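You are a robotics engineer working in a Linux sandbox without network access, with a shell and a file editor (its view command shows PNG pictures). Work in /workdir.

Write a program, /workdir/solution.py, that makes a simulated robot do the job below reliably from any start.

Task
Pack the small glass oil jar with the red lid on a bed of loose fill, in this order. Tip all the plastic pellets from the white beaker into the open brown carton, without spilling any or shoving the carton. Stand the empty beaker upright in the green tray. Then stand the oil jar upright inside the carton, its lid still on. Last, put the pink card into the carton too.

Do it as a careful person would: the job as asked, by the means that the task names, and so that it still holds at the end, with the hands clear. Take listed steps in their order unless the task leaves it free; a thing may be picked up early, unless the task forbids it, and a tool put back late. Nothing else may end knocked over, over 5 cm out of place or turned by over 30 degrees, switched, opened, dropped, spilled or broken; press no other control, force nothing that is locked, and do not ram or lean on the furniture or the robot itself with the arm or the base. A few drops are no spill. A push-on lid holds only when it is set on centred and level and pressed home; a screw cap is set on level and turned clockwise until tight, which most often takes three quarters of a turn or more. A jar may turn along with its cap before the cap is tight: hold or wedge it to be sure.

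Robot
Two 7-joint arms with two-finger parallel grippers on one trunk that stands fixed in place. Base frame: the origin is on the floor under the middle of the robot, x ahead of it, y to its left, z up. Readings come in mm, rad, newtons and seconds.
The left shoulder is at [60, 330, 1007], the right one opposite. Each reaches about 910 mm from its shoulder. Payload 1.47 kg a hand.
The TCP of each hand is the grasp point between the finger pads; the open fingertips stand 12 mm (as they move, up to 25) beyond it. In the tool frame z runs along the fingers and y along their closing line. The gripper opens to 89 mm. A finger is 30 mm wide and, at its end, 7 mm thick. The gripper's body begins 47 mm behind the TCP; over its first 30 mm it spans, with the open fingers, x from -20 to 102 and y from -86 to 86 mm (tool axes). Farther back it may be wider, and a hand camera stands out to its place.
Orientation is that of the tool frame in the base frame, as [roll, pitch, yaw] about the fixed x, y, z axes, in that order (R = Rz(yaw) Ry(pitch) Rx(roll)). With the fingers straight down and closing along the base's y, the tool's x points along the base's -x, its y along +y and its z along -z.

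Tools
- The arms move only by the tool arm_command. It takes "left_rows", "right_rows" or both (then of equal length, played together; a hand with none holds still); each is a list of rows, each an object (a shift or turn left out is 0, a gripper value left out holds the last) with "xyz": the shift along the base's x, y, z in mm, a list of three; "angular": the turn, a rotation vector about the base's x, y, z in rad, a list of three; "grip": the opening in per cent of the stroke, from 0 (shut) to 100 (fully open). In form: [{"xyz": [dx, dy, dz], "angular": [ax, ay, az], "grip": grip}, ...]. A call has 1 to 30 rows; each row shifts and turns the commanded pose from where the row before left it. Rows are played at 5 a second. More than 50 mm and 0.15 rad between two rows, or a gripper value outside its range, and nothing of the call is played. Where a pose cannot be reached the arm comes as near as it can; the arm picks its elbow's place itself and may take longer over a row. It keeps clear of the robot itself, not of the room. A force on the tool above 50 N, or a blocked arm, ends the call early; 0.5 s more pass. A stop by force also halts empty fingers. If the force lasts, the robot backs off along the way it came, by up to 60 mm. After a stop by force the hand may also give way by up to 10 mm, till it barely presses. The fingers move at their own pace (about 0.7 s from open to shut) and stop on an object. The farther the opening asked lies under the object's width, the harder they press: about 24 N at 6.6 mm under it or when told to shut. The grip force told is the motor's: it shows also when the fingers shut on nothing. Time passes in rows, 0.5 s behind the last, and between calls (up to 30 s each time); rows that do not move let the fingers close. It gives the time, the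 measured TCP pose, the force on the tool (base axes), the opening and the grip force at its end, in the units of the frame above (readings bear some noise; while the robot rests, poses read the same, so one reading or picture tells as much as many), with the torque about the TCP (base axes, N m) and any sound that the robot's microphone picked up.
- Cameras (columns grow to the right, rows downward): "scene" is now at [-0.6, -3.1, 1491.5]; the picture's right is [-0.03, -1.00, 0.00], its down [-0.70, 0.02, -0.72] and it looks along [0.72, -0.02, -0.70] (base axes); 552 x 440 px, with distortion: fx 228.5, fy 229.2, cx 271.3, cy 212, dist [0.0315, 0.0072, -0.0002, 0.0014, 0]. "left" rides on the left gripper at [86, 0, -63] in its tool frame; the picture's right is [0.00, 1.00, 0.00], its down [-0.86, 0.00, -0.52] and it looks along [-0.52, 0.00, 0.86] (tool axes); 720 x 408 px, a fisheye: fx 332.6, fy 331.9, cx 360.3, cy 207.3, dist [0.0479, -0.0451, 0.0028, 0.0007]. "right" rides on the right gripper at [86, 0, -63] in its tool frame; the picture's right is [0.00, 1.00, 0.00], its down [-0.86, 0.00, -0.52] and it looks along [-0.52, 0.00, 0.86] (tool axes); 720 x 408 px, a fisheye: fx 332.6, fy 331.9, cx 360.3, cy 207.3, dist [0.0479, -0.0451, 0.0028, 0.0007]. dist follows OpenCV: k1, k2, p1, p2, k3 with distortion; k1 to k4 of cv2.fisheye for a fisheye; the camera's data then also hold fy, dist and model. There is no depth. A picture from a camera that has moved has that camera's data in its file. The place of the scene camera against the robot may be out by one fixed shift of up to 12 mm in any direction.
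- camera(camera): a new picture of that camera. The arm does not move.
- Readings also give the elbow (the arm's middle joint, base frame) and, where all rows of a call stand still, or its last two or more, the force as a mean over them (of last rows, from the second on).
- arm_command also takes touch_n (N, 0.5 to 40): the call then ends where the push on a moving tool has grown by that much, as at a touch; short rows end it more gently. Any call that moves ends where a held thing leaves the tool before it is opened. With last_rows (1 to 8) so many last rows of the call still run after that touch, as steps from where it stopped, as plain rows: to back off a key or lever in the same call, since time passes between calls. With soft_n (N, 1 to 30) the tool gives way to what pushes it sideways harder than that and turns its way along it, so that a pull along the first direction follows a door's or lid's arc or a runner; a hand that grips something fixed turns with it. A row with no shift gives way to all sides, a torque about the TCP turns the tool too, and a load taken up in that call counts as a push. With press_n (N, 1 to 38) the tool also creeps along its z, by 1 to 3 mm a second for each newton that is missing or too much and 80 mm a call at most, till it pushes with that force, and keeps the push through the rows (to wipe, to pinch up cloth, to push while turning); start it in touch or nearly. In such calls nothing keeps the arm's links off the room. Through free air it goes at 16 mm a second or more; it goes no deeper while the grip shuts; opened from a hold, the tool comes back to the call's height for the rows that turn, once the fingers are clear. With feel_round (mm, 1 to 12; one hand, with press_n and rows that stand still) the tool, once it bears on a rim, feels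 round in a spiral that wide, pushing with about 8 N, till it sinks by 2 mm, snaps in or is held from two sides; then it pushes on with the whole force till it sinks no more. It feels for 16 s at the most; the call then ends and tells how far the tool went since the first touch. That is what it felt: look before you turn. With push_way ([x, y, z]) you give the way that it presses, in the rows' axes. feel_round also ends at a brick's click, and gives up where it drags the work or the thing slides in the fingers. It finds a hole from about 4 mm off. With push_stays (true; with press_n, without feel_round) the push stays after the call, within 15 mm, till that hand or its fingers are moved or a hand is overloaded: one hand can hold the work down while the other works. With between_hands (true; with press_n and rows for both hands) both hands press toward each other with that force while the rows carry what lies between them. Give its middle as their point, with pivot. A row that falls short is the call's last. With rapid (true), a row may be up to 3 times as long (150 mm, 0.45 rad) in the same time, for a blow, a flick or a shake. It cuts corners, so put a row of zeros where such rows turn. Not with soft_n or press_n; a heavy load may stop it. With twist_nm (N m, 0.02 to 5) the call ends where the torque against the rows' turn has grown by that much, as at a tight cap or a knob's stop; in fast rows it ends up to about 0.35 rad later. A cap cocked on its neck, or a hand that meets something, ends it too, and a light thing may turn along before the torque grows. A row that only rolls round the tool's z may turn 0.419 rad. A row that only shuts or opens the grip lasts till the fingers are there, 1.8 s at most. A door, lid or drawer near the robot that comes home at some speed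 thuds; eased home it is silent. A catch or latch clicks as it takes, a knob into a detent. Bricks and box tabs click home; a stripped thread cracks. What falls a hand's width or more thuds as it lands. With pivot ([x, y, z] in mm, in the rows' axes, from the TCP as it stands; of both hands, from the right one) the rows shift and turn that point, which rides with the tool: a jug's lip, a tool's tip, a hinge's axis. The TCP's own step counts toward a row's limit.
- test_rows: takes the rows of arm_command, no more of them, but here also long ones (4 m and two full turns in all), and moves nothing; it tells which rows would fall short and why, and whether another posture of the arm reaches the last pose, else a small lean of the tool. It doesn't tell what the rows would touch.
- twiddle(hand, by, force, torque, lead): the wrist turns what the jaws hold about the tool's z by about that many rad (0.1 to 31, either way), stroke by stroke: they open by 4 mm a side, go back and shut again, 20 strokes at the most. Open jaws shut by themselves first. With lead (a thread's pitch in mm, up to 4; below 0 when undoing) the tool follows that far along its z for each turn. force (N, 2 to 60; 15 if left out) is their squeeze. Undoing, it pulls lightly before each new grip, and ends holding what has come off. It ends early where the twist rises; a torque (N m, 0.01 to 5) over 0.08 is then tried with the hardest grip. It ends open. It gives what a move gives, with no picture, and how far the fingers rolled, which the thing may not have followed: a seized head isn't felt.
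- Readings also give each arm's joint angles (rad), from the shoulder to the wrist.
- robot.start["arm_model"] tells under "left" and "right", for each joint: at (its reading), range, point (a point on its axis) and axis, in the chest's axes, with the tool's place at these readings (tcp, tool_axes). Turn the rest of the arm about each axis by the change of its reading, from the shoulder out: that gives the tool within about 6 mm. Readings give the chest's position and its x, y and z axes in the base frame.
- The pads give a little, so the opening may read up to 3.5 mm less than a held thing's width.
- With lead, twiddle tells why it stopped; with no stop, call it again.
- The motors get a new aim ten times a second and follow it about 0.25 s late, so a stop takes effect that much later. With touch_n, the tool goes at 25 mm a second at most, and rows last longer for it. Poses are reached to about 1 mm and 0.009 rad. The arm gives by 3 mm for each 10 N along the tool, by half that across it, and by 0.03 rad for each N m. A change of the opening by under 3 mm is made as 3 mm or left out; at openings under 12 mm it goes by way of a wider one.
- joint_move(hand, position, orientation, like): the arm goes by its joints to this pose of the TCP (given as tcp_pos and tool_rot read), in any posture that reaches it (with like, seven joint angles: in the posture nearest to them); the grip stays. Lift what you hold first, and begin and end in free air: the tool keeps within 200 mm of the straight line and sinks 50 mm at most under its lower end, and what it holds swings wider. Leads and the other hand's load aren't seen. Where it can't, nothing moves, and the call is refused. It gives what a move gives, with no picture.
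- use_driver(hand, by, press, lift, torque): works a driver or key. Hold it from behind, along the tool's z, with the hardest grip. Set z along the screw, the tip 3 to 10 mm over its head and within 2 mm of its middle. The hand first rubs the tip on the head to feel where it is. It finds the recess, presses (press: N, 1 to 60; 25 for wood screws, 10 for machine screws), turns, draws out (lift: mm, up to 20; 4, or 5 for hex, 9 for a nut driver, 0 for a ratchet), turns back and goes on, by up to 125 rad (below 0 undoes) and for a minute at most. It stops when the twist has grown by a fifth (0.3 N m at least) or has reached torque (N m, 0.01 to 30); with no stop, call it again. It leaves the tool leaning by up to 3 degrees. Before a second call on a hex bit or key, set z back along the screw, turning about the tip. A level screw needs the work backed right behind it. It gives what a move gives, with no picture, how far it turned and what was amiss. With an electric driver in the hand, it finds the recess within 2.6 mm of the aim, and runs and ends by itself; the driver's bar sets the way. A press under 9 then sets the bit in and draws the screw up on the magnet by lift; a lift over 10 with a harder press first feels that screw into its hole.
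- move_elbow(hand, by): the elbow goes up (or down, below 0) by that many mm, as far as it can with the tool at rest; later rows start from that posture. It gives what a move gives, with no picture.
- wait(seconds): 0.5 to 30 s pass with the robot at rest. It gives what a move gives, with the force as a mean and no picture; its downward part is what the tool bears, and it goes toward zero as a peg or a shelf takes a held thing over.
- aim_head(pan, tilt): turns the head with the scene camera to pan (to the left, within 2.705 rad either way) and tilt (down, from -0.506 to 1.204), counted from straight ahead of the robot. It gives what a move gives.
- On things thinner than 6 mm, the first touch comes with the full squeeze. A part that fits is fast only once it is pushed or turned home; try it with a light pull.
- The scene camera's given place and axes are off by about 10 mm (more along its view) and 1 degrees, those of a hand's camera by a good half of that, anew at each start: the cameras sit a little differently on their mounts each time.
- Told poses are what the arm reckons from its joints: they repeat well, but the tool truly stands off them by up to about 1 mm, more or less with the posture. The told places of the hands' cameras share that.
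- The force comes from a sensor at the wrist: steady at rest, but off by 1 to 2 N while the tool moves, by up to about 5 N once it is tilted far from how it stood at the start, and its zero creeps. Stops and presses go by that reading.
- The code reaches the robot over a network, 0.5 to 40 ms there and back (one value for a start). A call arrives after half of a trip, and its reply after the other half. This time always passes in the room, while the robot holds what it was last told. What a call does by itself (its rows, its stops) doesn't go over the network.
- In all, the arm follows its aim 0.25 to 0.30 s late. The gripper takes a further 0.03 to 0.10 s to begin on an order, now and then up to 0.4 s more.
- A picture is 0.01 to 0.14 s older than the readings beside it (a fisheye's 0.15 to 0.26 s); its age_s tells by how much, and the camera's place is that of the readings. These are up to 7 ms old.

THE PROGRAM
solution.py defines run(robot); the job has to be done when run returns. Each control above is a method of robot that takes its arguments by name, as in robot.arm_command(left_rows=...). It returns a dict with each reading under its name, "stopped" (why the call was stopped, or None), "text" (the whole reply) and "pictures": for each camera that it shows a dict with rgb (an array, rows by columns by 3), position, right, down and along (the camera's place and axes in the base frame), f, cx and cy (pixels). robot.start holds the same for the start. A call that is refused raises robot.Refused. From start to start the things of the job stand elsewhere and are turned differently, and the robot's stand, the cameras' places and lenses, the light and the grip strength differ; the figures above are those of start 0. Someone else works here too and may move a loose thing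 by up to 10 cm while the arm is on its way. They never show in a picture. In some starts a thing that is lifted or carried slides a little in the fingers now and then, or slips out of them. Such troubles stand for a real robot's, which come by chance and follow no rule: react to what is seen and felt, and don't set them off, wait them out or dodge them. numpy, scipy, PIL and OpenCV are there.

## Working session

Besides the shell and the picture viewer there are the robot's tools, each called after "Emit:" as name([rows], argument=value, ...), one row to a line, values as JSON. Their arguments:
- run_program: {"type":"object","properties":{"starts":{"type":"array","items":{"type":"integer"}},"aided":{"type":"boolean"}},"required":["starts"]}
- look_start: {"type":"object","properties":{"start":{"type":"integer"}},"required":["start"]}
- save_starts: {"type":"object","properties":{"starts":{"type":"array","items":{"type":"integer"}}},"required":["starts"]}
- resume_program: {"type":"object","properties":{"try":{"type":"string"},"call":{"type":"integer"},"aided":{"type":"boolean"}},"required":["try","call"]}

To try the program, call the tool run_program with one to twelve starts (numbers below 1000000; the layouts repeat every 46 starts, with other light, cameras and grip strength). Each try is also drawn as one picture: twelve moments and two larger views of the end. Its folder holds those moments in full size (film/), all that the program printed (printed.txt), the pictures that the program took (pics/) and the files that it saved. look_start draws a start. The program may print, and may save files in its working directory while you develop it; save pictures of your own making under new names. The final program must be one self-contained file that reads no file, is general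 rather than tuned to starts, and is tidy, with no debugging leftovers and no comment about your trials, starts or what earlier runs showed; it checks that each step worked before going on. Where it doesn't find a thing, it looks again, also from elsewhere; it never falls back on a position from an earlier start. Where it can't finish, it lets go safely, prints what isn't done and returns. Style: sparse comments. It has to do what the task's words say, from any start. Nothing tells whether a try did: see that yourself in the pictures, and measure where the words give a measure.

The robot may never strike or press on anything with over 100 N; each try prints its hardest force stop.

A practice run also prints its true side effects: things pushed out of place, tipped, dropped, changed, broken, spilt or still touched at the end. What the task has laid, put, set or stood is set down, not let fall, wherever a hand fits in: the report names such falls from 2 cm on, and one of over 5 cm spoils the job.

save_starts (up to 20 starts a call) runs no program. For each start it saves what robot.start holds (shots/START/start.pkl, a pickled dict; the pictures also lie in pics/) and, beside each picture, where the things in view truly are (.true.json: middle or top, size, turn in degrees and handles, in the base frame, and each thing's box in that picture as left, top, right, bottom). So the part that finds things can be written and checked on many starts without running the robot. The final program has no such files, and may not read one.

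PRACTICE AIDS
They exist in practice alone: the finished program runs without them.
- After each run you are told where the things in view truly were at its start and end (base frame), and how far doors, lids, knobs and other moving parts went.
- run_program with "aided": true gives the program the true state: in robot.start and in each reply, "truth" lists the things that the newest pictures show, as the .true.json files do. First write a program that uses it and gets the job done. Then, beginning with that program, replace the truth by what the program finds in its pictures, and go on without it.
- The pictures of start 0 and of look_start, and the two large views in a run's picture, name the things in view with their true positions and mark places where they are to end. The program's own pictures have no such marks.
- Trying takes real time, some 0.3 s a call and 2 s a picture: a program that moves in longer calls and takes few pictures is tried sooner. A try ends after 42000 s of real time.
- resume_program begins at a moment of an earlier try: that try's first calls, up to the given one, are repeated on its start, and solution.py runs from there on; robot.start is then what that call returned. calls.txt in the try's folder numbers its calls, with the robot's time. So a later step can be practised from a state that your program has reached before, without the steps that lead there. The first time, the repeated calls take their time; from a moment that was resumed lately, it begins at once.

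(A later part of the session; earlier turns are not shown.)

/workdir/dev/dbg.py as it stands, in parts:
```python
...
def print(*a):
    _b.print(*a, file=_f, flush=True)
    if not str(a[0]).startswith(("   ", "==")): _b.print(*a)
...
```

```bash
cd /workdir && cat dev/src/a_head.py dev/src/e_job.py | head -420
```

```text
"""Pour the pellets into the carton, stand the beaker in the tray, pack the jar and the card."""
from contextlib import suppress
from dataclasses import dataclass, replace
from itertools import product

import cv2
import numpy as np
from scipy.ndimage import gaussian_filter1d, maximum_filter1d
from scipy.optimize import least_squares
from scipy.spatial.transform import Rotation

# Sizes of the bench and the things, in mm.
BENCH_Z = 720.0
CARTON = np.array([280.0, 200.0, 120.0])
TRAY = np.array([240.0, 170.0, 35.0])
CARD = np.array([127.0, 76.0, 1.5])
FLOOR = 4.0
BEAKER_R, BEAKER_H, RIM_R = 44.0, 130.0, 43.2
JAR_R, JAR_H, LID_R, LID_H = 28.0, 133.0, 25.5, 8.0

# The edges of a finger that its hand's camera sees, in tool axes; y counts from the pad.
FINGER_EDGES = [((15.25, 7.3, -6), (15.25, 7.3, 8)), ((15.25, 6.6, 9.7), (15.25, 3.8, 9.7)),
                ((10, 0.36, 10.85), (-11, 0.36, 10.85)), ((-15.47, 0.36, 8.8), (-15.47, 0.36, -18)),
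                ((7.61, 14.03, -24), (7.61, 14.03, -11))]

UP = np.array([0.0, 0.0, 1.0])
DEG = np.pi / 180


class Trouble(Exception):
    """A step did not go as planned."""


def heading(yaw):
    yaw = np.asarray(yaw, float)
    return np.stack([np.cos(yaw), np.sin(yaw), 0 * yaw], -1)


def turn(vector):
    return Rotation.from_rotvec(vector).as_matrix()


def turn_between(first, second):
    return Rotation.from_matrix(second @ np.swapaxes(first, -1, -2)).as_rotvec()


def level(point, z):
    point = np.array(point, float)
    point[..., 2] = z
    return point


def norm(vector):
    return np.linalg.norm(vector, axis=-1)


def wrap(angle, period=2 * np.pi):
    return (angle + period / 2) % period - period / 2


@dataclass
class Place:
    """Where a thing stands: the middle of its foot and the heading of its long side."""
    pos: np.ndarray
    yaw: float = 0.0
    doubt: float = 0.0

    def local(self, points):
        return (points - self.pos) @ turn(UP * self.yaw)

    def world(self, points):
        return np.asarray(points, float) @ turn(UP * self.yaw).T + self.pos


def apart(first, second):
    return norm(first.pos - second.pos) + 100 * abs(wrap(first.yaw - second.yaw, np.pi))


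# ---------------------------------------------------------------- the job

POURER, PACKER = "right", "left"
MISHAPS, TRIES = (Trouble, ValueError), 7

# The beaker is held from the side, this high above its foot and with the tool dipping so.
BEAKER_HOLD, BEAKER_DIP = 72.0, 12 * DEG
BEAKER_BALLS = np.vstack([np.c_[circle(33, 8, 119), np.full(8, 12)], np.c_[circle(28, 8, 11), np.full(8, 12)],
                          [(0, 0, 44, 41), (0, 0, 86, 43)]])
# Tilt and height of the lip while pouring, and how far ahead of the lip the pellets settle.
POUR_ARC, POUR_THROW = [(0, 1010), (35, 968), (70, 917), (90, 892), (132, 870)], 60.0
JAR_HOLD, FALLEN_HOLD = 99.0, 76.0
JAR_BALLS = np.array([(0, 0, z, 30) for z in (26, 55, 84)], float)
# The card is slid until its middle lies this far inside the bench's edge, held this deep and let go at this opening.
CARD_REST, CARD_DEPTH, LAY_WIDTH = 12.0, 31.0, 22.0
# The openings at which the jaws hold each thing.
HOLDS = {"beaker": (74.0, 88.5), "jar": (42.0, 60.0), "fallen jar": (42.0, 60.0), "card": (0.7, 6.0)}


@dataclass
class Pinch(Route):
    """A way to take the card: its reach, span, roll and skew, how far to draw it out for a deeper hold,
    and then its far edge and its bulk in the tool's axes."""
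    kind: tuple = ()
    draw: float = 0.0
    far: np.ndarray = None
    load: np.ndarray = None


def carried(balls, hold, rot):
    """Balls about a thing's foot, as seen from a tool that holds it so high."""
    return np.c_[(balls[:, :3] - UP * hold) @ rot, balls[:, 3]]


BEAKER_LOAD = carried(BEAKER_BALLS + (2, 0, 0, 0), BEAKER_HOLD, tool(0, BEAKER_DIP))


class Job(Body):
    def __init__(self, robot):
        super().__init__(robot)
        self.origins = {}
        self.poured = False
        self.bed = None
        self.jar_grasp = None
        self.jar_home = None
        self.jar_seat = None
        self.rightings = []
        self.pinch = None
        self.lay_costs = {}

    def survey(self):
        """Find the bench and all five things."""
        self.bench = self.bench or find_bench(View(self.robot.start["pictures"]["scene"]))
        for pan, tilt in product((0.0, -0.35, 0.35), (0.8, 0.6)):
            if not self.bench:
                self.call("aim_head", pan=pan, tilt=tilt)
                self.bench = find_bench(View(self.call("camera", camera="scene")["pictures"]["scene"]))
        if not self.bench:
            raise Trouble("the bench is not to be seen")
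        for hand in OTHER:
            self.notice(self.look(hand))
        front = Place(self.bench.world([400, 0, 0]), self.bench.yaw)
        front = self.trace_edge(POURER, front, 320, [400, 200, 0], 8)
        self.bench = Place(front.world([-400, 0, 0]), front.yaw)
        side = Place(self.bench.world([0, 260, 0]), front.yaw - np.pi / 2)
        side = self.trace_edge(PACKER, side, 430, [200, 250, 0], 0)
        self.bench, self.leeway = Place(side.world([260, 0, 0]), front.yaw), 12.0
        for name in THINGS:
            if name not in self.things:
                self.search(name, list(OTHER))
        self.jar_home = self.things["jar"].pos

    def trace_edge(self, hand, line, height, target, tilt):
        """Measure an edge of the bench from above and from this hand's lookout."""
        above, _ = self.look_down(hand, line.world([0, 50, 0]), height)
        self.stand_by(hand, self.bench.world(target))
        aslant = self.look(hand)
        self.notice(aslant)
        edge = find_edge([above, aslant], line, np.arange(-290, 270, 4), np.arange(-90, 90, 1.0), tilt)
        if not edge:
            raise Trouble("the bench's edge does not show")
        return edge

    # Taking and putting

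    def approach(self, hand, name, stages):
        """Bring the open hand around a thing, looking on the way and following the thing if it was moved."""
        for _ in range(4):
            planned = self.things[name].pos
            keys = self.begin(hand, stages())
            drift = self.see(name, hand).pos - planned
            if norm(drift) < 10:
                break
        for last, key in zip(keys, keys[1:-1]):
            if last is not keys[0]:
                drift = self.see(name, hand).pos - planned
            if norm(drift) > 14:
                raise Trouble(f"the {name} was moved")
            self.exits[hand].append(replace(last, pos=last.pos + drift))
            self.move(hand, [self.exits[hand][-1], replace(key, pos=key.pos + drift)], step=16)
        return keys[-1]

    def holds(self, hand, name):
        return HOLDS[name][0] < self.width(hand) < HOLDS[name][1] and self.state[hand + "_grasp_force"] > 3

    def sag(self, hand):
        """How far a held jar has slid down in the fingers."""
        return lid_sag(self.look(hand), self.pose(hand)[0] - UP * JAR_HOLD) if self.held[hand] == "jar" else 0

    def clasp(self, hand, name, squeeze):
        opening = self.width(hand)
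        self.grip(hand, squeeze)
        if not self.holds(hand, name):
            self.grip(hand, opening)
            raise Trouble(f"the jaws missed the {name}")

    def lift(self, hand, name, squeeze, top):
        """Shut the jaws on a thing, raise it to the key's height and check that it came along."""
        opening = self.width(hand)
        self.clasp(hand, name, squeeze)
        pos, rot = self.aims[hand]
        top = replace(top, pos=level(pos, top.pos[2]))
        self.origins[hand] = (opening, [top, Key(pos, rot)] + self.exits[hand][::-1])
        self.held[hand], self.exits[hand] = name, [top]
        self.move(hand, [Key(pos + UP * 12, rot)], step=4)
        self.leave(hand)
        if not self.holds(hand, name):
            raise Trouble(f"the {name} slipped out")

    def take(self, hand, name, stages, squeeze):
        self.grip(hand, 89)
        if self.search(name, [hand, OTHER[hand]]).doubt > 15:
            self.look_down(hand, self.things[name].pos, 420)
        self.lift(hand, name, squeeze, self.approach(hand, name, stages))

    def hover(self, hand, name, stages, free):
        """Go over the carton or the tray, and follow it if it was moved meanwhile."""
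        for _ in range(4):
            planned = self.things[name]
            keys = self.begin(hand, stages(), free)
            now = self.search(name, [OTHER[hand]])
            if apart(now, planned) < max(8, 1.5 * now.doubt):
                return keys
        raise Trouble(f"the {name} does not keep its place")

    def lower(self, hand, z, force):
        """Go down until the held thing touches, which is to come with the TCP near this height."""
        name, z = self.held[hand], z + self.sag(hand)
        if not self.holds(hand, name):
            raise Trouble(f"the {name} slipped out")
        pos, rot = self.aims[hand]
        self.exits[hand] = [Key(pos, rot)]
        self.move(hand, [Key(level(pos, z + 42), rot)], step=16)
        for _ in range(3):
            height = self.aims[hand][0][2]
            if not self.move(hand, [Key(level(pos, z - 30), rot)], step=1.8, touch_n=force):
                raise Trouble(f"nothing was felt under the {name}")
            if self.aims[hand][0][2] < z + 12 or height - self.aims[hand][0][2] < 2.5:
                break
        if self.aims[hand][0][2] > z + 26:
            raise Trouble(f"the {name} meets something too high up")

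    def release(self, hand, opening, keys):
        """Open the jaws and withdraw along the keys, of which the first is where the hand was to be."""
        offset = self.aims[hand][0] - keys[0].pos
        if offset[2] < -3:
            offset[2] = 0
        else:
            keys = keys[1:]
        self.grip(hand, opening)
        self.held[hand] = None
        self.exits[hand] = [replace(key, pos=key.pos + offset) for key in keys[::-1]]
        self.leave(hand)

    def put_back(self, hand):
        """Set what the hand holds down where it came from."""
        name, (opening, keys) = self.held[hand], self.origins[hand]
        self.begin(hand, [[Route(keys[:1])]], name == "card")
        if name == "card":
            self.move(hand, [replace(keys[1], pos=keys[1].pos + UP * 30)], step=16)
            self.move(hand, keys[1:2], step=2, touch_n=3)
        else:
            self.lower(hand, keys[1].pos[2], 3)
        self.release(hand, opening, keys[1:])

    # The beaker

    def beaker_grasps(self):
        foot, routes = self.things["beaker"].pos, []
        for yaw in self.headings(POURER, foot, 90, 10):
            rot, way = tool(yaw, BEAKER_DIP), heading(yaw)
            pos = foot + UP * BEAKER_HOLD - 2 * way
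            near = pos - 75 * rot[:, 2]
            routes.append(Route([Key(near - 20 * way + UP * 130, rot), Key(near, rot),
                                 Key(pos - 34 * rot[:, 2], rot, skip=("beaker",)), Key(pos, rot, skip=("beaker",)),
                                 Key(pos + UP * 160, rot, skip=("beaker",))]))
        return routes

    def pours(self):
        """Ways to tip the beaker about its lip and back, for a bed in the carton's farther half if may be."""
        carton, routes = self.things["carton"], []
        shoulder = self.arms[POURER].points[0]
        for end in (-1, 1):
            bed = carton.world([66 * end, 0, 0])
            cost = 0.3 + (norm(shoulder - carton.pos) - norm(shoulder - bed)) / 200
            for yaw in self.headings(POURER, bed, 75, 15):
                for side in (-1, 1):
                    ahead = heading(yaw)
                    way = side * np.cross(ahead, UP)
                    lip = bed - POUR_THROW * way
                    if np.any(abs(carton.local(lip)[:2]) > CARTON[:2] / 2 - 44):
                        continue
                    keys = []
                    for tilt, z in POUR_ARC + POUR_ARC[-2::-1]:
                        spin = turn(ahead * side * tilt * DEG)
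                        pos = level(lip, z) - spin @ (UP * (BEAKER_H - BEAKER_HOLD) + BEAKER_R * way + 2 * ahead)
                        keys.append(Key(pos, spin @ tool(yaw, BEAKER_DIP), load=BEAKER_LOAD, skip=("beaker",)))
                    routes.append(Route(keys, cost))
        return routes

    def beaker_stands(self):
        tray, routes = self.things["tray"], []
        for spot in product((0, -45, 45), (0, -15, 15)):
            foot = tray.world([*spot, FLOOR])
            for yaw in self.headings(POURER, foot, 45, 15):
                rot = tool(yaw, BEAKER_DIP)
                pos = foot + UP * BEAKER_HOLD - 2 * heading(yaw)
                near = pos - 75 * rot[:, 2]
                routes.append(Route([Key(pos + UP * 160, rot, load=BEAKER_LOAD, skip=("beaker",)),
                                     Key(pos, rot, skip=("beaker",)), Key(near, rot, skip=("beaker",)),
                                     Key(near + UP * 140, rot, skip=("beaker",))], norm(np.array(spot) / (130, 40))))
        return routes

    def take_beaker(self):
        def stages():
            return [self.beaker_grasps()] + ([] if self.poured else [self.pours()]) + [self.beaker_stands()]

        if not self.held[POURER]:
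            self.take(POURER, "beaker", stages, 77)

    def pour(self):
        self.take_beaker()
        keys = self.hover(POURER, "carton", lambda: [self.pours(), self.beaker_stands()], False)
        if not self.holds(POURER, "beaker"):
            raise Trouble("the beaker slipped out")
        self.exits[POURER] = keys[:1]
        self.move(POURER, keys[1:3], step=8, swivel=0.07)
        self.exits[POURER] = keys[:3]
        self.move(POURER, keys[3:len(POUR_ARC)], step=4, swivel=0.035)
        self.call("wait", seconds=1.0)
        self.leave(POURER)
        pos, rot = self.pose(POURER)
        yaw = np.arctan2(rot[1, 2], rot[0, 2])
        if pellets_show(self.look(POURER), pos + 2 * heading(yaw) - UP * BEAKER_HOLD, yaw):
            raise Trouble("pellets are left in the beaker")
        self.poured = True

    def beaker_in_tray(self):
        beaker = self.things.get("beaker")
        return (beaker and not self.held[POURER]
                and np.all(abs(self.things["tray"].local(beaker.pos)[:2]) < TRAY[:2] / 2 - 30))

    def stand_beaker(self):
        if not self.beaker_in_tray():
            self.take_beaker()
            self.stand_by(PACKER, self.things["tray"].pos)
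            keys = self.hover(POURER, "tray", lambda: [self.beaker_stands()], True)
            self.lower(POURER, keys[1].pos[2], 3)
            self.things["beaker"] = Place(level(keys[1].pos, BENCH_Z + FLOOR), doubt=np.inf)
            self.release(POURER, 89, keys[1:])
        self.search("beaker", [POURER, PACKER])
        if not self.beaker_in_tray():
            raise Trouble("the beaker is not in the tray")

    # The jar

    def jar_grasps(self, dip, roll):
        foot, routes = self.things["jar"].pos, []
        for yaw in self.headings(PACKER, foot, 90, 15):
            rot = tool(yaw, dip, roll)
            pos = foot + UP * JAR_HOLD
            routes.append(Route([Key(pos - 130 * rot[:, 2] + UP * 30, rot), Key(pos - 64 * rot[:, 2], rot),
                                 Key(pos, rot, skip=("jar",)), Key(pos + UP * 150, rot, 56, skip=("jar",))]))
        return routes

    def jar_stands(self, dip, roll):
        foot, routes = self.things["carton"].world(self.bed), []
        load = carried(JAR_BALLS, JAR_HOLD, tool(0, dip, roll))
        for yaw in self.headings(PACKER, foot, 90, 15):
            rot = tool(yaw, dip, roll)
            pos = foot + UP * JAR_HOLD
            routes.append(Route([Key(pos + UP * 140, rot, 56, load, ("jar",)),
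                                 Key(pos, rot, 76, load, ("jar", "bench")),
                                 Key(pos - 70 * rot[:, 2], rot, 76, skip=("jar",)),
                                 Key(pos - 110 * rot[:, 2] + UP * 30, rot, 76, skip=("jar",))]))
        return routes

    def jar_stages(self):
        """The grasp and the setting down, with the tool as upright as reach and room allow."""
        options = []
        for dip in np.array([90, 70, 50, 30]) * DEG:
            for roll in (0, np.pi):
                best = self.plan(PACKER, [self.jar_grasps(dip, roll), self.jar_stands(dip, roll)])
                if best:
                    options.append((best[0] + 0.6 * np.cos(dip), dip, roll))
            if options and min(options)[0] < 0.8:
                break
        if not options:
            self.give_up("the jar is out of reach")
        self.jar_grasp = min(options)[1:]
        return [self.jar_grasps(*self.jar_grasp), self.jar_stands(*self.jar_grasp)]

    def carton_floor(self, hand, colours):
        """Look into the carton from above: the points of its floor and what the picture shows there."""
        for _ in range(3):
            aimed = self.things["carton"]
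            view, seen = self.look_down(hand, aimed.pos, 390)
            if "carton" in seen and apart(self.things["carton"], aimed) < 25:
                points = grid(Place(np.zeros(3)), np.arange(-134, 135, 2.0), np.arange(-94, 95, 2.0)) + UP * (FLOOR + 5)
                return points, np.nan_to_num(view.sample(colours(view), self.things["carton"].world(points)))
        raise Trouble("the carton does not show from above")

    def find_bed(self):
        """The spot of the carton's floor that the pellets cover best."""
        points, grey = self.carton_floor(PACKER, lambda view: view.blue > -0.17)
        cover = cv2.GaussianBlur(grey, (0, 0), 11, borderType=cv2.BORDER_CONSTANT)
        cover[np.any(abs(points[..., :2]) > CARTON[:2] / 2 - 48, -1)] = 0
        if cover.max() < 0.15:
            raise Trouble("no bed of pellets shows in the carton")
        self.bed = level(points.reshape(-1, 3)[cover.argmax()], FLOOR + 9)

    def fallen_grasps(self, jar, dip):
        pos, routes = jar.world([JAR_H - FALLEN_HOLD, 0, 0]), []
        for lean in (0, -12, 12):
            rot = turn(heading(jar.yaw) * lean * DEG) @ tool(jar.yaw, np.pi / 2 - dip, np.pi)
            grasp = pos - 6 * rot[:, 2]
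            routes.append(Route([Key(grasp - 160 * rot[:, 2], rot, 76), Key(grasp, rot, 76, skip=("bench", "jar")),
                                 Key(grasp + UP * 190, rot, 56, skip=("bench", "jar"))], abs(lean) / 30))
        return routes

    def fallen_stands(self, dip):
        """Ways to stand the jar near its first place, or, if the hand would then point up, to lay it there handily."""
```

```bash
cd /workdir && (cd dev && ./build.sh) && grep -nE "open\(|truth|dbg|pickle|imwrite|\.save|TODO" solution.py; awk 'length>120' solution.py | wc -l; python3 -m pyflakes solution.py 2>&1 | head; python3 -c "import solution; print('ok')"; cp solution.py dev/sol_055.py; sed -n 343,700p dev/src/e_job.py
```

```text
0
python3.13: No module named pyflakes
ok
        load, routes = carried(JAR_BALLS, FALLEN_HOLD, tool(0, dip)), []
        spots = [self.jar_home + offset for offset in np.vstack([np.zeros(3), circle(70, 6)])]
        for foot in (spot for spot in spots if self.bench.local(spot)[0] > 45):
            for yaw in self.headings(PACKER, foot, 90, 30):
                rot, pos, cost = tool(yaw, dip), foot + UP * FALLEN_HOLD, norm(foot - self.jar_home) / 150
                if dip < 0:
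                    rot, pos = tool(yaw, np.pi / 2 - dip, np.pi), foot + UP * JAR_R
                    laid = Place(pos - (JAR_H - FALLEN_HOLD) * heading(yaw), yaw)
                    cost = (self.plan(PACKER, [self.fallen_grasps(laid, 15 * DEG)]) or [np.inf])[0]
                pos, near = pos - 6 * rot[:, 2], pos - 70 * rot[:, 2]
                keys = [Key(pos + UP * 160, rot, 56, load, ("jar",)), Key(pos, rot, 76, load, ("jar", "bench")),
                        Key(near, rot, 76, skip=("jar", "bench")), Key(near + UP * 140, rot, 76, skip=("jar",))]
                routes.append(Route(keys, cost))
        return routes

    def take_fallen_jar(self):
        """Look where the jar was last; if it lies on its side there, take it across the body."""
        self.grip(PACKER, 76)
        spot = level(self.things["jar"].pos, BENCH_Z)
        view, seen = self.look_down(PACKER, spot, 420)
        jar = "jar" not in seen and find_fallen_jar(view, spot)
        jar = jar and find_fallen_jar(self.look_down(PACKER, level(jar.pos, BENCH_Z), 330)[0], jar.pos)
        if not jar:
            return
        self.things["jar"] = Place(level(jar.pos, BENCH_Z), doubt=np.inf)
        for dip in np.array([15, 0, 25, -20, -35]) * DEG:
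            grasps = self.fallen_grasps(jar, dip)
            self.rightings = self.plan(PACKER, [grasps]) and self.fallen_stands(dip)
            if self.rightings and self.plan(PACKER, [self.rightings]):
                keys = self.begin(PACKER, [grasps])
                self.exits[PACKER] = keys[:1]
                self.move(PACKER, [replace(keys[1], pos=keys[1].pos - 55 * keys[1].rot[:, 2])], step=16)
                if self.move(PACKER, keys[1:2], step=4, touch_n=4):
                    raise Trouble("the fingers met something beside the fallen jar")
                return self.lift(PACKER, "fallen jar", 0, keys[2])
        self.give_up("the fallen jar is out of reach")

    def right_jar(self):
        """Stand the jar up again on the bench if it has fallen over."""
        for _ in range(4):
            if not self.held[PACKER] and self.things["jar"].doubt == np.inf:
                self.take_fallen_jar()
            if self.held[PACKER] != "fallen jar":
                return
            keys = self.begin(PACKER, [self.rightings])
            self.lower(PACKER, keys[1].pos[2], 4)
            self.things["jar"] = Place(level(keys[1].pos, BENCH_Z), doubt=np.inf)
            self.release(PACKER, 76, keys[1:])

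    def jar_upright(self):
        """Whether the lid was last seen straight above the spot where the jar was set down."""
        jar = self.things["jar"]
        return (self.jar_seat and not self.held[PACKER] and jar.doubt < np.inf
                and apart(jar, self.jar_seat) < JAR_H * 6 * DEG)

    def pack_jar(self):
        self.right_jar()
        if not self.jar_upright():
            if not self.held[PACKER]:
                self.stand_by(POURER, self.things["carton"].pos)
                if self.bed is None:
                    self.find_bed()
                self.take(PACKER, "jar", self.jar_stages, 0)
            if self.sag(PACKER) > 14:
                self.put_back(PACKER)
                raise Trouble("the jar slid in the fingers")
            keys = self.hover(PACKER, "carton", lambda: [self.jar_stands(*self.jar_grasp)], False)
            self.lower(PACKER, keys[1].pos[2], 5)
            self.jar_seat = Place(level(keys[1].pos, BENCH_Z + self.bed[2]))
            self.things["jar"] = replace(self.jar_seat, doubt=np.inf)
            self.release(PACKER, 76, keys[1:])
        self.search("jar", [PACKER, POURER])
        if not self.jar_upright():
            raise Trouble("the jar leans")

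    # The card

    def card_pinches(self, card):
        """Ways to take the card by its faces where it hangs over, near the end away from the hand's camera."""
        inward, pinches = heading(self.bench.yaw + np.pi / 2), []
        for side, roll, skew in product(range(4), (-90, 90), (0, 15, 30)):
            reach, span = CARD[side % 2], CARD[1 - side % 2]
            square = tool(card.yaw + side * np.pi / 2, 0, roll * DEG)
            rot = square @ turn([0, skew * DEG, 0])
            way = rot[:, 2]
            if min(square[:, 2] @ inward, way @ inward) < 0.4:
                continue
            middle = card.pos + UP * (CARD[2] + 0.3)
            edge = middle - square @ (span / 2 - 24, 0, reach / 2)
            free = -6 - self.bench.local(edge + np.outer((-15, 15), rot[:, 0]))[:, 1].max()
            depth = min(CARD_DEPTH, free / (way @ inward))
            if depth < 10:
                continue
            draw = np.clip((self.bench.local(middle)[1] - 2) / (way @ inward), 0, CARD_DEPTH - depth)
            pos = edge + (depth - tip_length(0)) * way
            middle = middle - draw * way
            face = list(product(np.linspace(-1, 1, 5) * (span / 2 - 4), [0], np.linspace(-1, 1, 4) * (reach / 2 - 4)))
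            load = np.c_[(middle + face @ square.T - pos) @ rot, np.full(len(face), 4)]
            near = pos - (depth + 25) * way
            keys = [Key(near + 15 * way + UP * 130, rot, 30), Key(near + UP * 70, rot, 30), Key(near, rot, 30),
                    Key(pos, rot, 30, touching=True), Key(pos + UP * 190, rot, 0, touching=True, skip=("bench",))]
            far = (middle + square[:, 2] * reach / 2 - pos) @ rot
            cost = (CARD_DEPTH - depth - draw) / 12 + draw / 100
            pinches.append(Pinch(keys, cost, (reach, span, roll, skew), draw, far, load))
        return pinches

    def card_lays(self, pinch):
        """Ways to set the card on its far edge, leaning so that it lies down on the carton's free floor."""
        carton, room, routes = self.things["carton"], self.room(POURER), []
        reach, span, roll, skew = pinch.kind
        spots = grid(carton, np.arange(-126, 127, 6), np.arange(-84, 85, 6)).reshape(-1, 3) + UP * FLOOR
        balls = hand_balls(LAY_WIDTH, False)
        heights = [(58, 26), (70, 26), (70, 42)] if reach < span else [(112, 40), (112, 58), (112, 76)]
        for yaw, (first, last) in product(carton.yaw + np.arange(24) * np.pi / 12, heights):
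            ahead, aside = heading(yaw), heading(yaw + np.pi / 2)
            flat = Place(-reach / 2 * ahead, yaw)
            corners = carton.local(spots[:, None] + flat.world(slab(reach, span, 0)))[..., :2]
            off_jar = box(flat, (reach, span, 20))(self.things["jar"].pos - spots) > JAR_R + 14
            feet = spots[off_jar & np.all(abs(corners) < CARTON[:2] / 2 - 14, (1, 2))]
            if not len(feet):
                continue
            rot = tool(yaw, np.arcsin(first / reach), roll * DEG) @ turn([0, skew * DEG, 0])
            pos = -rot @ pinch.far
            # The lower finger lets the card's near edge down and passes beyond it before the hand rises.
            steep = tool(yaw, 87 * DEG, roll * DEG) @ turn([0, 15 * DEG, 0])
            tips = (aside * ((pos + tip_length(0) * rot[:, 2]) @ aside) + UP * (last + 4)
                    - ahead * (np.sqrt((reach + 9) ** 2 - last ** 2) - LAY_WIDTH / 2))
            clear = tips - tip_length(LAY_WIDTH) * steep[:, 2]
            gaps = [(room[name](feet[:, None] + at + balls[:, :3] @ axes.T) - balls[:, 3]).min(1)
                    for name, (at, axes) in product(("carton", "jar"), ((pos, rot), (clear, steep)))]
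            foot = feet[np.min(gaps, 0).argmax()]
            routes.append(Route([Key(foot + pos + UP * 170, rot, 0, pinch.load),
                                 Key(foot + pos, rot, LAY_WIDTH, pinch.load, ("bench",)),
                                 Key(foot + clear, steep, LAY_WIDTH, skip=("bench",), step=4),
                                 Key(foot + clear + UP * 200, steep, LAY_WIDTH, skip=("bench",))], (last - 26) / 20))
        return routes

    def choose_pinch(self, card):
        """The best pinch of a card that lies so, its cost including the laying down; None if there is none."""
        pinches = []
        for pinch in self.card_pinches(card):
            if pinch.kind not in self.lay_costs:
                self.lay_costs[pinch.kind] = (self.plan(POURER, [self.card_lays(pinch)]) or [np.inf])[0]
            pinches.append(replace(pinch, cost=pinch.cost + self.lay_costs[pinch.kind]))
        best = self.plan(POURER, [[pinch for pinch in pinches if pinch.cost < np.inf]])
        return best and replace(best[3][0], cost=best[0])

    def card_paths(self, rest):
        """Paths of the card's middle to so far inside the bench's edge, with their costs, best first."""
        card, bench = self.things["card"], self.bench
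        walls = [box(self.things["carton"], CARTON), box(self.things["tray"], TRAY)]
        corners = card.world(slab(*(CARD - 4)[:2], 1)) - card.pos
        rim = np.linspace(corners[[0, 1, 3, 2]], corners[[1, 3, 2, 0]], 8).reshape(-1, 3)
        start_x, start_y, _ = bench.local(card.pos)
        paths = []
        for x in np.r_[start_x, np.arange(150, 700, 25)]:
            vias = [(start_x, start_y), (x, start_y), *product(start_x + np.arange(-80, 81, 40), (25, 60, 110, 160))]
            for via in vias:
                path = np.array([card.pos, bench.world([*via, 0]), bench.world([x, rest, 0])])
                swept = np.linspace(path[:-1], path[1:], 14, axis=1).reshape(-1, 1, 3) + rim
                gaps = np.min([wall(swept).min(1) for wall in walls], 0)
                if gaps.min() > min(gaps[0] - 1, 5):
                    paths.append((norm(np.diff(path, axis=0)).sum() / 300 + np.maximum(0, 1 - gaps / 25).mean(), path))
        return sorted(paths, key=lambda entry: entry[0])

    def card_slides(self, path):
        """Ways for the shut fingertips to take the card along that path, pressing on its inner half."""
        routes = []
        for along, twist, lean in product((0, -18, 18), np.arange(8) * np.pi / 4, (0, -22, 22, -42)):
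            offset = turn(UP * self.bench.yaw) @ (along, 15, 0)
            rot = tool(self.bench.yaw + twist, (90 + lean) * DEG)
            tips = Place(path[0] + offset, self.bench.yaw + twist).world(slab(30, 14, 0))
            if np.all(abs(self.things["card"].local(tips)[:, :2]) < CARD[:2] / 2 - 3):
                reach = offset + UP * CARD[2] - rot @ (15 * np.sign(lean), 0, tip_length(0))
                keys = [Key(spot + reach, rot, 0, skip=("bench",)) for spot in path]
                high, low, end = (replace(keys[i], pos=keys[i].pos + UP * z) for i, z in ((0, 150), (0, 35), (-1, 150)))
                routes.append(Route([high, low, *keys, end], abs(along) / 150 + abs(lean) / 80))
        return routes

    def choose_slide(self):
        """The slides along the best path that ends where the card can be pinched, or else only draws it nearer."""
        pinches, best, least, tries = {}, None, np.inf, 0
        for cost, path in self.card_paths(CARD_REST):
            if cost + 1.0 > least or tries > 25:
                break
            goal = tuple(path[-1])
            if goal not in pinches:
                short = path[-1] + 4 * heading(self.bench.yaw + np.pi / 2)
                pinches[goal] = self.choose_pinch(Place(short, self.things["card"].yaw))
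            if pinches[goal] and cost + pinches[goal].cost + 0.25 < least:
                routes = self.card_slides(path)
                slide, tries = self.plan(POURER, [routes]), tries + 1
                if slide and cost + pinches[goal].cost + slide[0] < least:
                    best, least = routes, cost + pinches[goal].cost + slide[0]
        nearer = self.bench.local(self.things["card"].pos)[1] - 80
        if not best and nearer > CARD_REST:
            slides = (self.card_slides(path) for _, path in self.card_paths(nearer)[:12])
            best = next((routes for routes in slides if self.plan(POURER, [routes])), None)
        if not best:
            raise Trouble("there is no way to slide the card to the edge")
        return best

    def slide_card(self):
        self.grip(POURER, 0)
        planned = self.things["card"]
        keys = self.begin(POURER, [self.choose_slide()])
        self.exits[POURER] = keys[:1]
        self.move(POURER, keys[1:2], step=20)
        self.move(POURER, [replace(keys[2], pos=keys[2].pos + UP * 8)], step=8)
        if apart(self.see("card", POURER), planned) > 10:
            raise Trouble("the card was moved")
        if not self.shift(POURER, -UP * 16, step=1.2, touch_n=3):
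            raise Trouble("the fingers did not feel the card")
        self.shift(POURER, -UP * 2.5, step=1)
        z = self.aims[POURER][0][2]
        self.exits[POURER] = []
        try:
            self.move(POURER, [replace(key, pos=level(key.pos, z)) for key in keys[3:-1]], step=5)
        finally:
            pos, rot = self.aims[POURER]
            self.exits[POURER] = [Key(pos + UP * 150, rot), Key(pos + UP * 15, rot)]
            self.things["card"] = Place(planned.pos + level(pos - keys[2].pos, 0), planned.yaw, np.inf)
        self.leave(POURER)

    def card_at_edge(self):
        """Look at the card and the edge; gives the pinch for it if it can be pinched there."""
        x, y, _ = self.bench.local(self.things["card"].pos)
        self.grip(POURER, 89)
        view, seen = self.look_down(POURER, self.bench.world([x, max(y, 45), 0]), 320)
        line = Place(self.bench.world([x, 0, 0]), self.bench.yaw)
        edge = find_edge([view], line, np.arange(-170, 170, 3), np.arange(-10, 10, 0.5), 0.5)
        if edge:
            self.bench = Place(edge.world([-x, 0, 0]), edge.yaw)
        if "card" not in seen:
            raise Trouble("the card does not show")
        return self.choose_pinch(self.things["card"])

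    def pinch_card(self, pinch):
        """Take the card by its overhang; where that is short, draw the card out and take it again deeper."""
        self.grip(POURER, 30)
        planned = self.things["card"]
        keys = self.begin(POURER, [[pinch]])
        if apart(self.see("card", POURER), planned) > 12:
            raise Trouble("the card was moved")
        self.exits[POURER] = keys[:3]
        self.move(POURER, keys[1:3], step=20)
        way, draw = keys[3].rot[:, 2], pinch.draw
        if self.move(POURER, keys[3:4], step=4, touch_n=5):
            self.shift(POURER, -1.5 * way, step=2)
            short = (keys[3].pos - self.aims[POURER][0]) @ way
            if short > 7:
                raise Trouble("the fingers met something before the card")
            draw += short
        if draw > 3:
            self.clasp(POURER, "card", 0)
            self.shift(POURER, -draw * way, step=3)
            self.grip(POURER, 14)
            self.shift(POURER, draw * way, step=3)
        self.pinch = pinch
        self.lift(POURER, "card", 0, keys[-1])

    def take_card(self):
        self.stand_by(PACKER, self.things["carton"].pos)
        self.search("card", [POURER, PACKER])
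        self.lay_costs = {}
        for _ in range(5):
            pinch = self.card_at_edge()
            if pinch:
                return self.pinch_card(pinch)
            self.slide_card()
        raise Trouble("the card does not follow the fingers")

    def card_in_carton(self):
        self.grip(POURER, 89)
        for hand in (POURER, PACKER):
            _, pink = self.carton_floor(hand, lambda view: view.mask("pink"))
            self.stand_by(hand, self.things["carton"].pos)
            if pink.mean() * CARTON[0] * CARTON[1] > 0.25 * CARD[0] * CARD[1]:
                return True
        return False

    def pack_card(self):
        if not self.held[POURER]:
            if self.pinch and self.card_in_carton():
                return
            self.take_card()
        keys = self.hover(POURER, "carton", lambda: [self.card_lays(self.pinch)], True)
        self.lower(POURER, keys[1].pos[2], 2)
        self.things.pop("card", None)
        self.release(POURER, LAY_WIDTH, keys[1:])
        if not self.card_in_carton():
            raise Trouble("the card does not show in the carton")

    # Seeing it through

    def inspect(self):
        self.search("beaker", [POURER, PACKER])
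        self.search("jar", [PACKER, POURER])
        if not self.beaker_in_tray() or not self.jar_upright():
            raise Trouble("the beaker or the jar has left its place")

    def recover(self):
        """Note what was lost from the hands, and bring both into free air."""
        self.call("wait", seconds=0.5)
        for hand, name in self.held.items():
            if name and not self.holds(hand, name):
                self.held[hand] = None
                self.things[name.removeprefix("fallen ")] = Place(level(self.pose(hand)[0], BENCH_Z), doubt=np.inf)
            for _ in range(4):
                with suppress(Trouble):
                    self.leave(hand)

    def persist(self, step, what):
        """Try a step until it works, by other routes where the same trouble comes again."""
        troubles, self.variety = [], 0.0
        while True:
            try:
                return step()
            except MISHAPS as trouble:
                print(f"While {what}: {trouble}.")
                kind = str(trouble)[:14]
                self.variety = min(1.5, 0.75 * troubles.count(kind))
                troubles.append(kind)
                self.recover()
                if len(troubles) == TRIES:
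                    raise

    def let_go(self, hand):
        if self.held[hand]:
            self.put_back(hand)
        if self.bench:
            self.stand_by(hand, self.bench.world([300, 250, 0]))


def run(robot):
    job = Job(robot)
    steps = [(job.survey, "finding the things"), (job.pour, "tipping the pellets into the carton"),
             (job.stand_beaker, "standing the beaker in the tray"), (job.pack_jar, "standing the jar in the carton"),
             (job.pack_card, "putting the card into the carton"), (job.inspect, "making the last check")]
    try:
        while steps:
            job.persist(*steps[0])
            steps.pop(0)
        print("Done.")
    except MISHAPS:
        for hand in OTHER:
            try:
                job.let_go(hand)
            except MISHAPS as trouble:
                print(f"The {hand} hand stays where it is: {trouble}.")
        print(f"Not done: {'; '.join(what for _, what in steps)}.")
```

Emit:
run_program(starts=[136,137,138,139,140,141,142,143,144,145,160,167])

```text
start 136: the program ran to its end; ended at 276 s after 155 calls; force stops 0; side effects: none; picture: runs/055_start136/film.png
truly, at the start (base frame, mm): pellet beaker middle [608.0, -130.0, 785.0], turned 3.0 degrees; packing carton middle [443.0, 115.0, 780.0], turned -138.0 degrees; tray middle [756.0, -312.0, 737.0], turned -50.0 degrees; oil jar middle [667.0, 236.0, 782.0], turned 123.0 degrees; lot card middle [474.0, -120.0, 721.0], turned -135.0 degrees
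truly, at the end (base frame, mm): pellet beaker middle [758.0, -308.0, 789.0], turned -30.0 degrees; packing carton middle [443.0, 115.0, 780.0], turned -138.0 degrees; tray middle [756.0, -312.0, 737.0], turned -50.0 degrees; oil jar middle [489.0, 165.0, 798.0], turned 141.0 degrees; lot card middle [390.0, 82.0, 731.0], turned 21.0 degrees; lid middle [489.0, 165.0, 864.0], turned 141.0 degrees; work lamp plug middle [641.0, 490.0, 860.0], turned 45.0 degrees
Done.

start 137: the program ran to its end; ended at 371 s after 211 calls; force stops 0; side effects: lot card was let fall 3 cm into its place; picture: runs/055_start137/film.png
truly, at the start (base frame, mm): pellet beaker middle [665.0, -129.0, 785.0], turned 124.0 degrees; packing carton middle [588.0, 140.0, 780.0], turned 32.0 degrees; tray middle [817.0, -277.0, 737.0], turned -33.0 degrees; oil jar middle [761.0, 291.0, 782.0], turned -1.0 degrees; lot card middle [750.0, 2.0, 721.0], turned 144.0 degrees
truly, at the end (base frame, mm): pellet beaker middle [820.0, -272.0, 789.0], turned 99.0 degrees; packing carton middle [588.0, 140.0, 780.0], turned 32.0 degrees; tray middle [817.0, -277.0, 737.0], turned -33.0 degrees; oil jar middle [635.0, 172.0, 798.0], turned 18.0 degrees; lot card middle [540.0, 86.0, 726.0], turned 117.0 degrees; lid middle [635.0, 172.0, 865.0], turned 18.0 degrees
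While putting the card into the carton: the jaws missed the card.
Done.

start 138: the program ran to its end; ended at 272 s after 160 calls; force stops 0; side effects: none; picture: runs/055_start138/film.png
truly, at the start (base frame, mm): pellet beaker middle [657.0, -101.0, 785.0], turned 110.0 degrees; packing carton middle [508.0, 130.0, 780.0], turned -138.0 degrees; tray middle [803.0, -330.0, 737.0], turned 161.0 degrees; oil jar middle [694.0, 299.0, 782.0], turned 63.0 degrees; lot card middle [591.0, -205.0, 721.0], turned -41.0 degrees
truly, at the end (base frame, mm): pellet beaker middle [808.0, -327.0, 789.0], turned 63.0 degrees; packing carton middle [507.0, 129.0, 780.0], turned -138.0 degrees; tray middle [803.0, -330.0, 737.0], turned 161.0 degrees; oil jar middle [552.0, 176.0, 798.0], turned 64.0 degrees; lot card middle [440.0, 87.0, 726.0], turned 124.0 degrees; lid middle [552.0, 176.0, 865.0], turned 64.0 degrees
Done.

start 139: the program ran to its end; ended at 284 s after 160 calls; force stops 0; side effects: none; picture: runs/055_start139/film.png
truly, at the start (base frame, mm): pellet beaker middle [666.0, 28.0, 785.0], turned 16.0 degrees; packing carton middle [469.0, 206.0, 780.0], turned -122.0 degrees; tray middle [783.0, -252.0, 737.0], turned 102.0 degrees; oil jar middle [741.0, 369.0, 782.0], turned -30.0 degrees; lot card middle [509.0, -14.0, 721.0], turned -135.0 degrees
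truly, at the end (base frame, mm): pellet beaker middle [788.0, -249.0, 789.0], turned -29.0 degrees; packing carton middle [469.0, 206.0, 780.0], turned -122.0 degrees; tray middle [783.0, -252.0, 737.0], turned 102.0 degrees; oil jar middle [499.0, 262.0, 798.0], turned -16.0 degrees; lot card middle [480.0, 184.0, 732.0], turned 176.0 degrees; lid middle [500.0, 262.0, 864.0], turned -16.0 degrees
Done.

start 140: the program ran to its end; ended at 278 s after 162 calls; force stops 0; side effects: none; picture: runs/055_start140/film.png
truly, at the start (base frame, mm): pellet beaker middle [692.0, -154.0, 785.0], turned -120.0 degrees; packing carton middle [542.0, 91.0, 780.0], turned -11.0 degrees; tray middle [805.0, -407.0, 737.0], turned 152.0 degrees; oil jar middle [636.0, 368.0, 782.0], turned 0.0 degrees; lot card middle [591.0, -199.0, 721.0], turned -37.0 degrees
truly, at the end (base frame, mm): pellet beaker middle [809.0, -403.0, 789.0], turned -163.0 degrees; packing carton middle [542.0, 91.0, 780.0], turned -11.0 degrees; tray middle [805.0, -407.0, 737.0], turned 152.0 degrees; oil jar middle [604.0, 79.0, 798.0], turned -79.0 degrees; lot card middle [466.0, 107.0, 726.0], turned 75.0 degrees; lid middle [604.0, 78.0, 865.0], turned -79.0 degrees; work lamp plug middle [677.0, 455.0, 860.0], turned 45.0 degrees
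Done.

start 141: the program ran to its end; ended at 301 s after 180 calls; force stops 0; side effects: none; picture: runs/055_start141/film.png
truly, at the start (base frame, mm): pellet beaker middle [629.0, -59.0, 785.0], turned 101.0 degrees; packing carton middle [532.0, 117.0, 780.0], turned -138.0 degrees; tray middle [759.0, -356.0, 737.0], turned 154.0 degrees; oil jar middle [652.0, 349.0, 782.0], turned -125.0 degrees; lot card middle [482.0, -162.0, 721.0], turned 111.0 degrees
truly, at the end (base frame, mm): pellet beaker middle [762.0, -355.0, 789.0], turned 40.0 degrees; packing carton middle [532.0, 117.0, 780.0], turned -138.0 degrees; tray middle [759.0, -356.0, 737.0], turned 154.0 degrees; oil jar middle [578.0, 168.0, 798.0], turned -116.0 degrees; lot card middle [494.0, 114.0, 732.0], turned 132.0 degrees; lid middle [577.0, 168.0, 864.0], turned -116.0 degrees; work lamp plug middle [641.0, 490.0, 860.0], turned 45.0 degrees
While putting the card into the carton: the card was moved.
Done.

start 142: the program ran to its end; ended at 272 s after 152 calls; force stops 0; side effects: lot card was let fall 2 cm into its place; picture: runs/055_start142/film.png
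truly, at the start (base frame, mm): pellet beaker middle [639.0, 34.0, 785.0], turned 103.0 degrees; packing carton middle [475.0, 205.0, 780.0], turned -116.0 degrees; tray middle [854.0, -317.0, 737.0], turned 45.0 degrees; oil jar middle [631.0, 500.0, 782.0], turned 22.0 degrees; lot card middle [690.0, -150.0, 721.0], turned -147.0 degrees; lid middle [631.0, 500.0, 849.0], turned 22.0 degrees
truly, at the end (base frame, mm): pellet beaker middle [826.0, -345.0, 789.0], turned 44.0 degrees; packing carton middle [475.0, 205.0, 780.0], turned -116.0 degrees; tray middle [854.0, -317.0, 737.0], turned 45.0 degrees; oil jar middle [499.0, 261.0, 798.0], turned -1.0 degrees; lot card middle [458.0, 204.0, 735.0], turned -38.0 degrees; lid middle [500.0, 261.0, 864.0], turned -1.0 degrees
Done.

start 143: the program ran to its end; ended at 268 s after 160 calls; force stops 0; side effects: none; picture: runs/055_start143/film.png
truly, at the start (base frame, mm): pellet beaker middle [679.0, -45.0, 785.0], turned -58.0 degrees; packing carton middle [436.0, 22.0, 780.0], turned -51.0 degrees; tray middle [793.0, -315.0, 737.0], turned 158.0 degrees; oil jar middle [733.0, 329.0, 782.0], turned -83.0 degrees; lot card middle [607.0, -178.0, 721.0], turned -2.0 degrees
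truly, at the end (base frame, mm): pellet beaker middle [795.0, -311.0, 789.0], turned -97.0 degrees; packing carton middle [436.0, 22.0, 780.0], turned -51.0 degrees; tray middle [793.0, -315.0, 737.0], turned 158.0 degrees; oil jar middle [474.0, -30.0, 798.0], turned -155.0 degrees; lot card middle [397.0, 89.0, 731.0], turned 34.0 degrees; lid middle [473.0, -29.0, 864.0], turned -155.0 degrees
Done.

start 144: the program ran to its end; ended at 283 s after 166 calls; force stops 0; side effects: none; picture: runs/055_start144/film.png
truly, at the start (base frame, mm): pellet beaker middle [629.0, -230.0, 785.0], turned 172.0 degrees; packing carton middle [407.0, 84.0, 780.0], turned -97.0 degrees; tray middle [860.0, -455.0, 737.0], turned -67.0 degrees; oil jar middle [535.0, 286.0, 782.0], turned -33.0 degrees; lot card middle [509.0, -148.0, 721.0], turned -152.0 degrees; lid middle [535.0, 286.0, 849.0], turned -33.0 degrees
truly, at the end (base frame, mm): pellet beaker middle [865.0, -457.0, 789.0], turned 123.0 degrees; packing carton middle [407.0, 84.0, 780.0], turned -97.0 degrees; tray middle [860.0, -455.0, 737.0], turned -67.0 degrees; oil jar middle [414.0, 151.0, 798.0], turned -59.0 degrees; lot card middle [359.0, 28.0, 731.0], turned 87.0 degrees; lid middle [413.0, 151.0, 865.0], turned -59.0 degrees
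Done.

start 145: the program ran to its end; ended at 302 s after 172 calls; force stops 0; side effects: none; picture: runs/055_start145/film.png
truly, at the start (base frame, mm): pellet beaker middle [639.0, -54.0, 785.0], turned -141.0 degrees; packing carton middle [462.0, 202.0, 780.0], turned -137.0 degrees; tray middle [782.0, -317.0, 737.0], turned 117.0 degrees; oil jar middle [650.0, 313.0, 782.0], turned -121.0 degrees; lot card middle [597.0, -181.0, 721.0], turned 164.0 degrees; lid middle [650.0, 313.0, 849.0], turned -121.0 degrees
truly, at the end (base frame, mm): pellet beaker middle [786.0, -313.0, 789.0], turned 160.0 degrees; packing carton middle [462.0, 202.0, 780.0], turned -137.0 degrees; tray middle [782.0, -317.0, 737.0], turned 117.0 degrees; oil jar middle [503.0, 248.0, 798.0], turned -119.0 degrees; lot card middle [394.0, 160.0, 726.0], turned -49.0 degrees; lid middle [503.0, 247.0, 864.0], turned -119.0 degrees
While putting the card into the carton: the card is not where it was.
Done.

start 160: the program ran to its end; ended at 303 s after 178 calls; force stops 0; side effects: none; picture: runs/055_start160/film.png
truly, at the start (base frame, mm): pellet beaker middle [589.0, -189.0, 785.0], turned -119.0 degrees; packing carton middle [498.0, 197.0, 780.0], turned 59.0 degrees; tray middle [782.0, -317.0, 737.0], turned -18.0 degrees; oil jar middle [723.0, 357.0, 782.0], turned 83.0 degrees; lot card middle [675.0, -38.0, 721.0], turned -48.0 degrees
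truly, at the end (base frame, mm): pellet beaker middle [785.0, -317.0, 789.0], turned -160.0 degrees; packing carton middle [498.0, 197.0, 780.0], turned 59.0 degrees; tray middle [782.0, -317.0, 737.0], turned -18.0 degrees; oil jar middle [524.0, 256.0, 798.0], turned 57.0 degrees; lot card middle [459.0, 184.0, 732.0], turned -22.0 degrees; lid middle [525.0, 255.0, 864.0], turned 57.0 degrees
Done.

start 167: the program ran to its end; ended at 310 s after 172 calls; force stops 0; side effects: none; picture: runs/055_start167/film.png
truly, at the start (base frame, mm): pellet beaker middle [612.0, -138.0, 785.0], turned 136.0 degrees; packing carton middle [478.0, 112.0, 780.0], turned 41.0 degrees; tray middle [862.0, -348.0, 737.0], turned 125.0 degrees; oil jar middle [718.0, 338.0, 782.0], turned -3.0 degrees; lot card middle [678.0, 1.0, 721.0], turned -35.0 degrees
truly, at the end (base frame, mm): pellet beaker middle [866.0, -351.0, 789.0], turned 73.0 degrees; packing carton middle [478.0, 112.0, 780.0], turned 41.0 degrees; tray middle [862.0, -348.0, 737.0], turned 125.0 degrees; oil jar middle [521.0, 149.0, 798.0], turned -53.0 degrees; lot card middle [406.0, 68.0, 726.0], turned 128.0 degrees; lid middle [521.0, 148.0, 864.0], turned -53.0 degrees
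Done.
```

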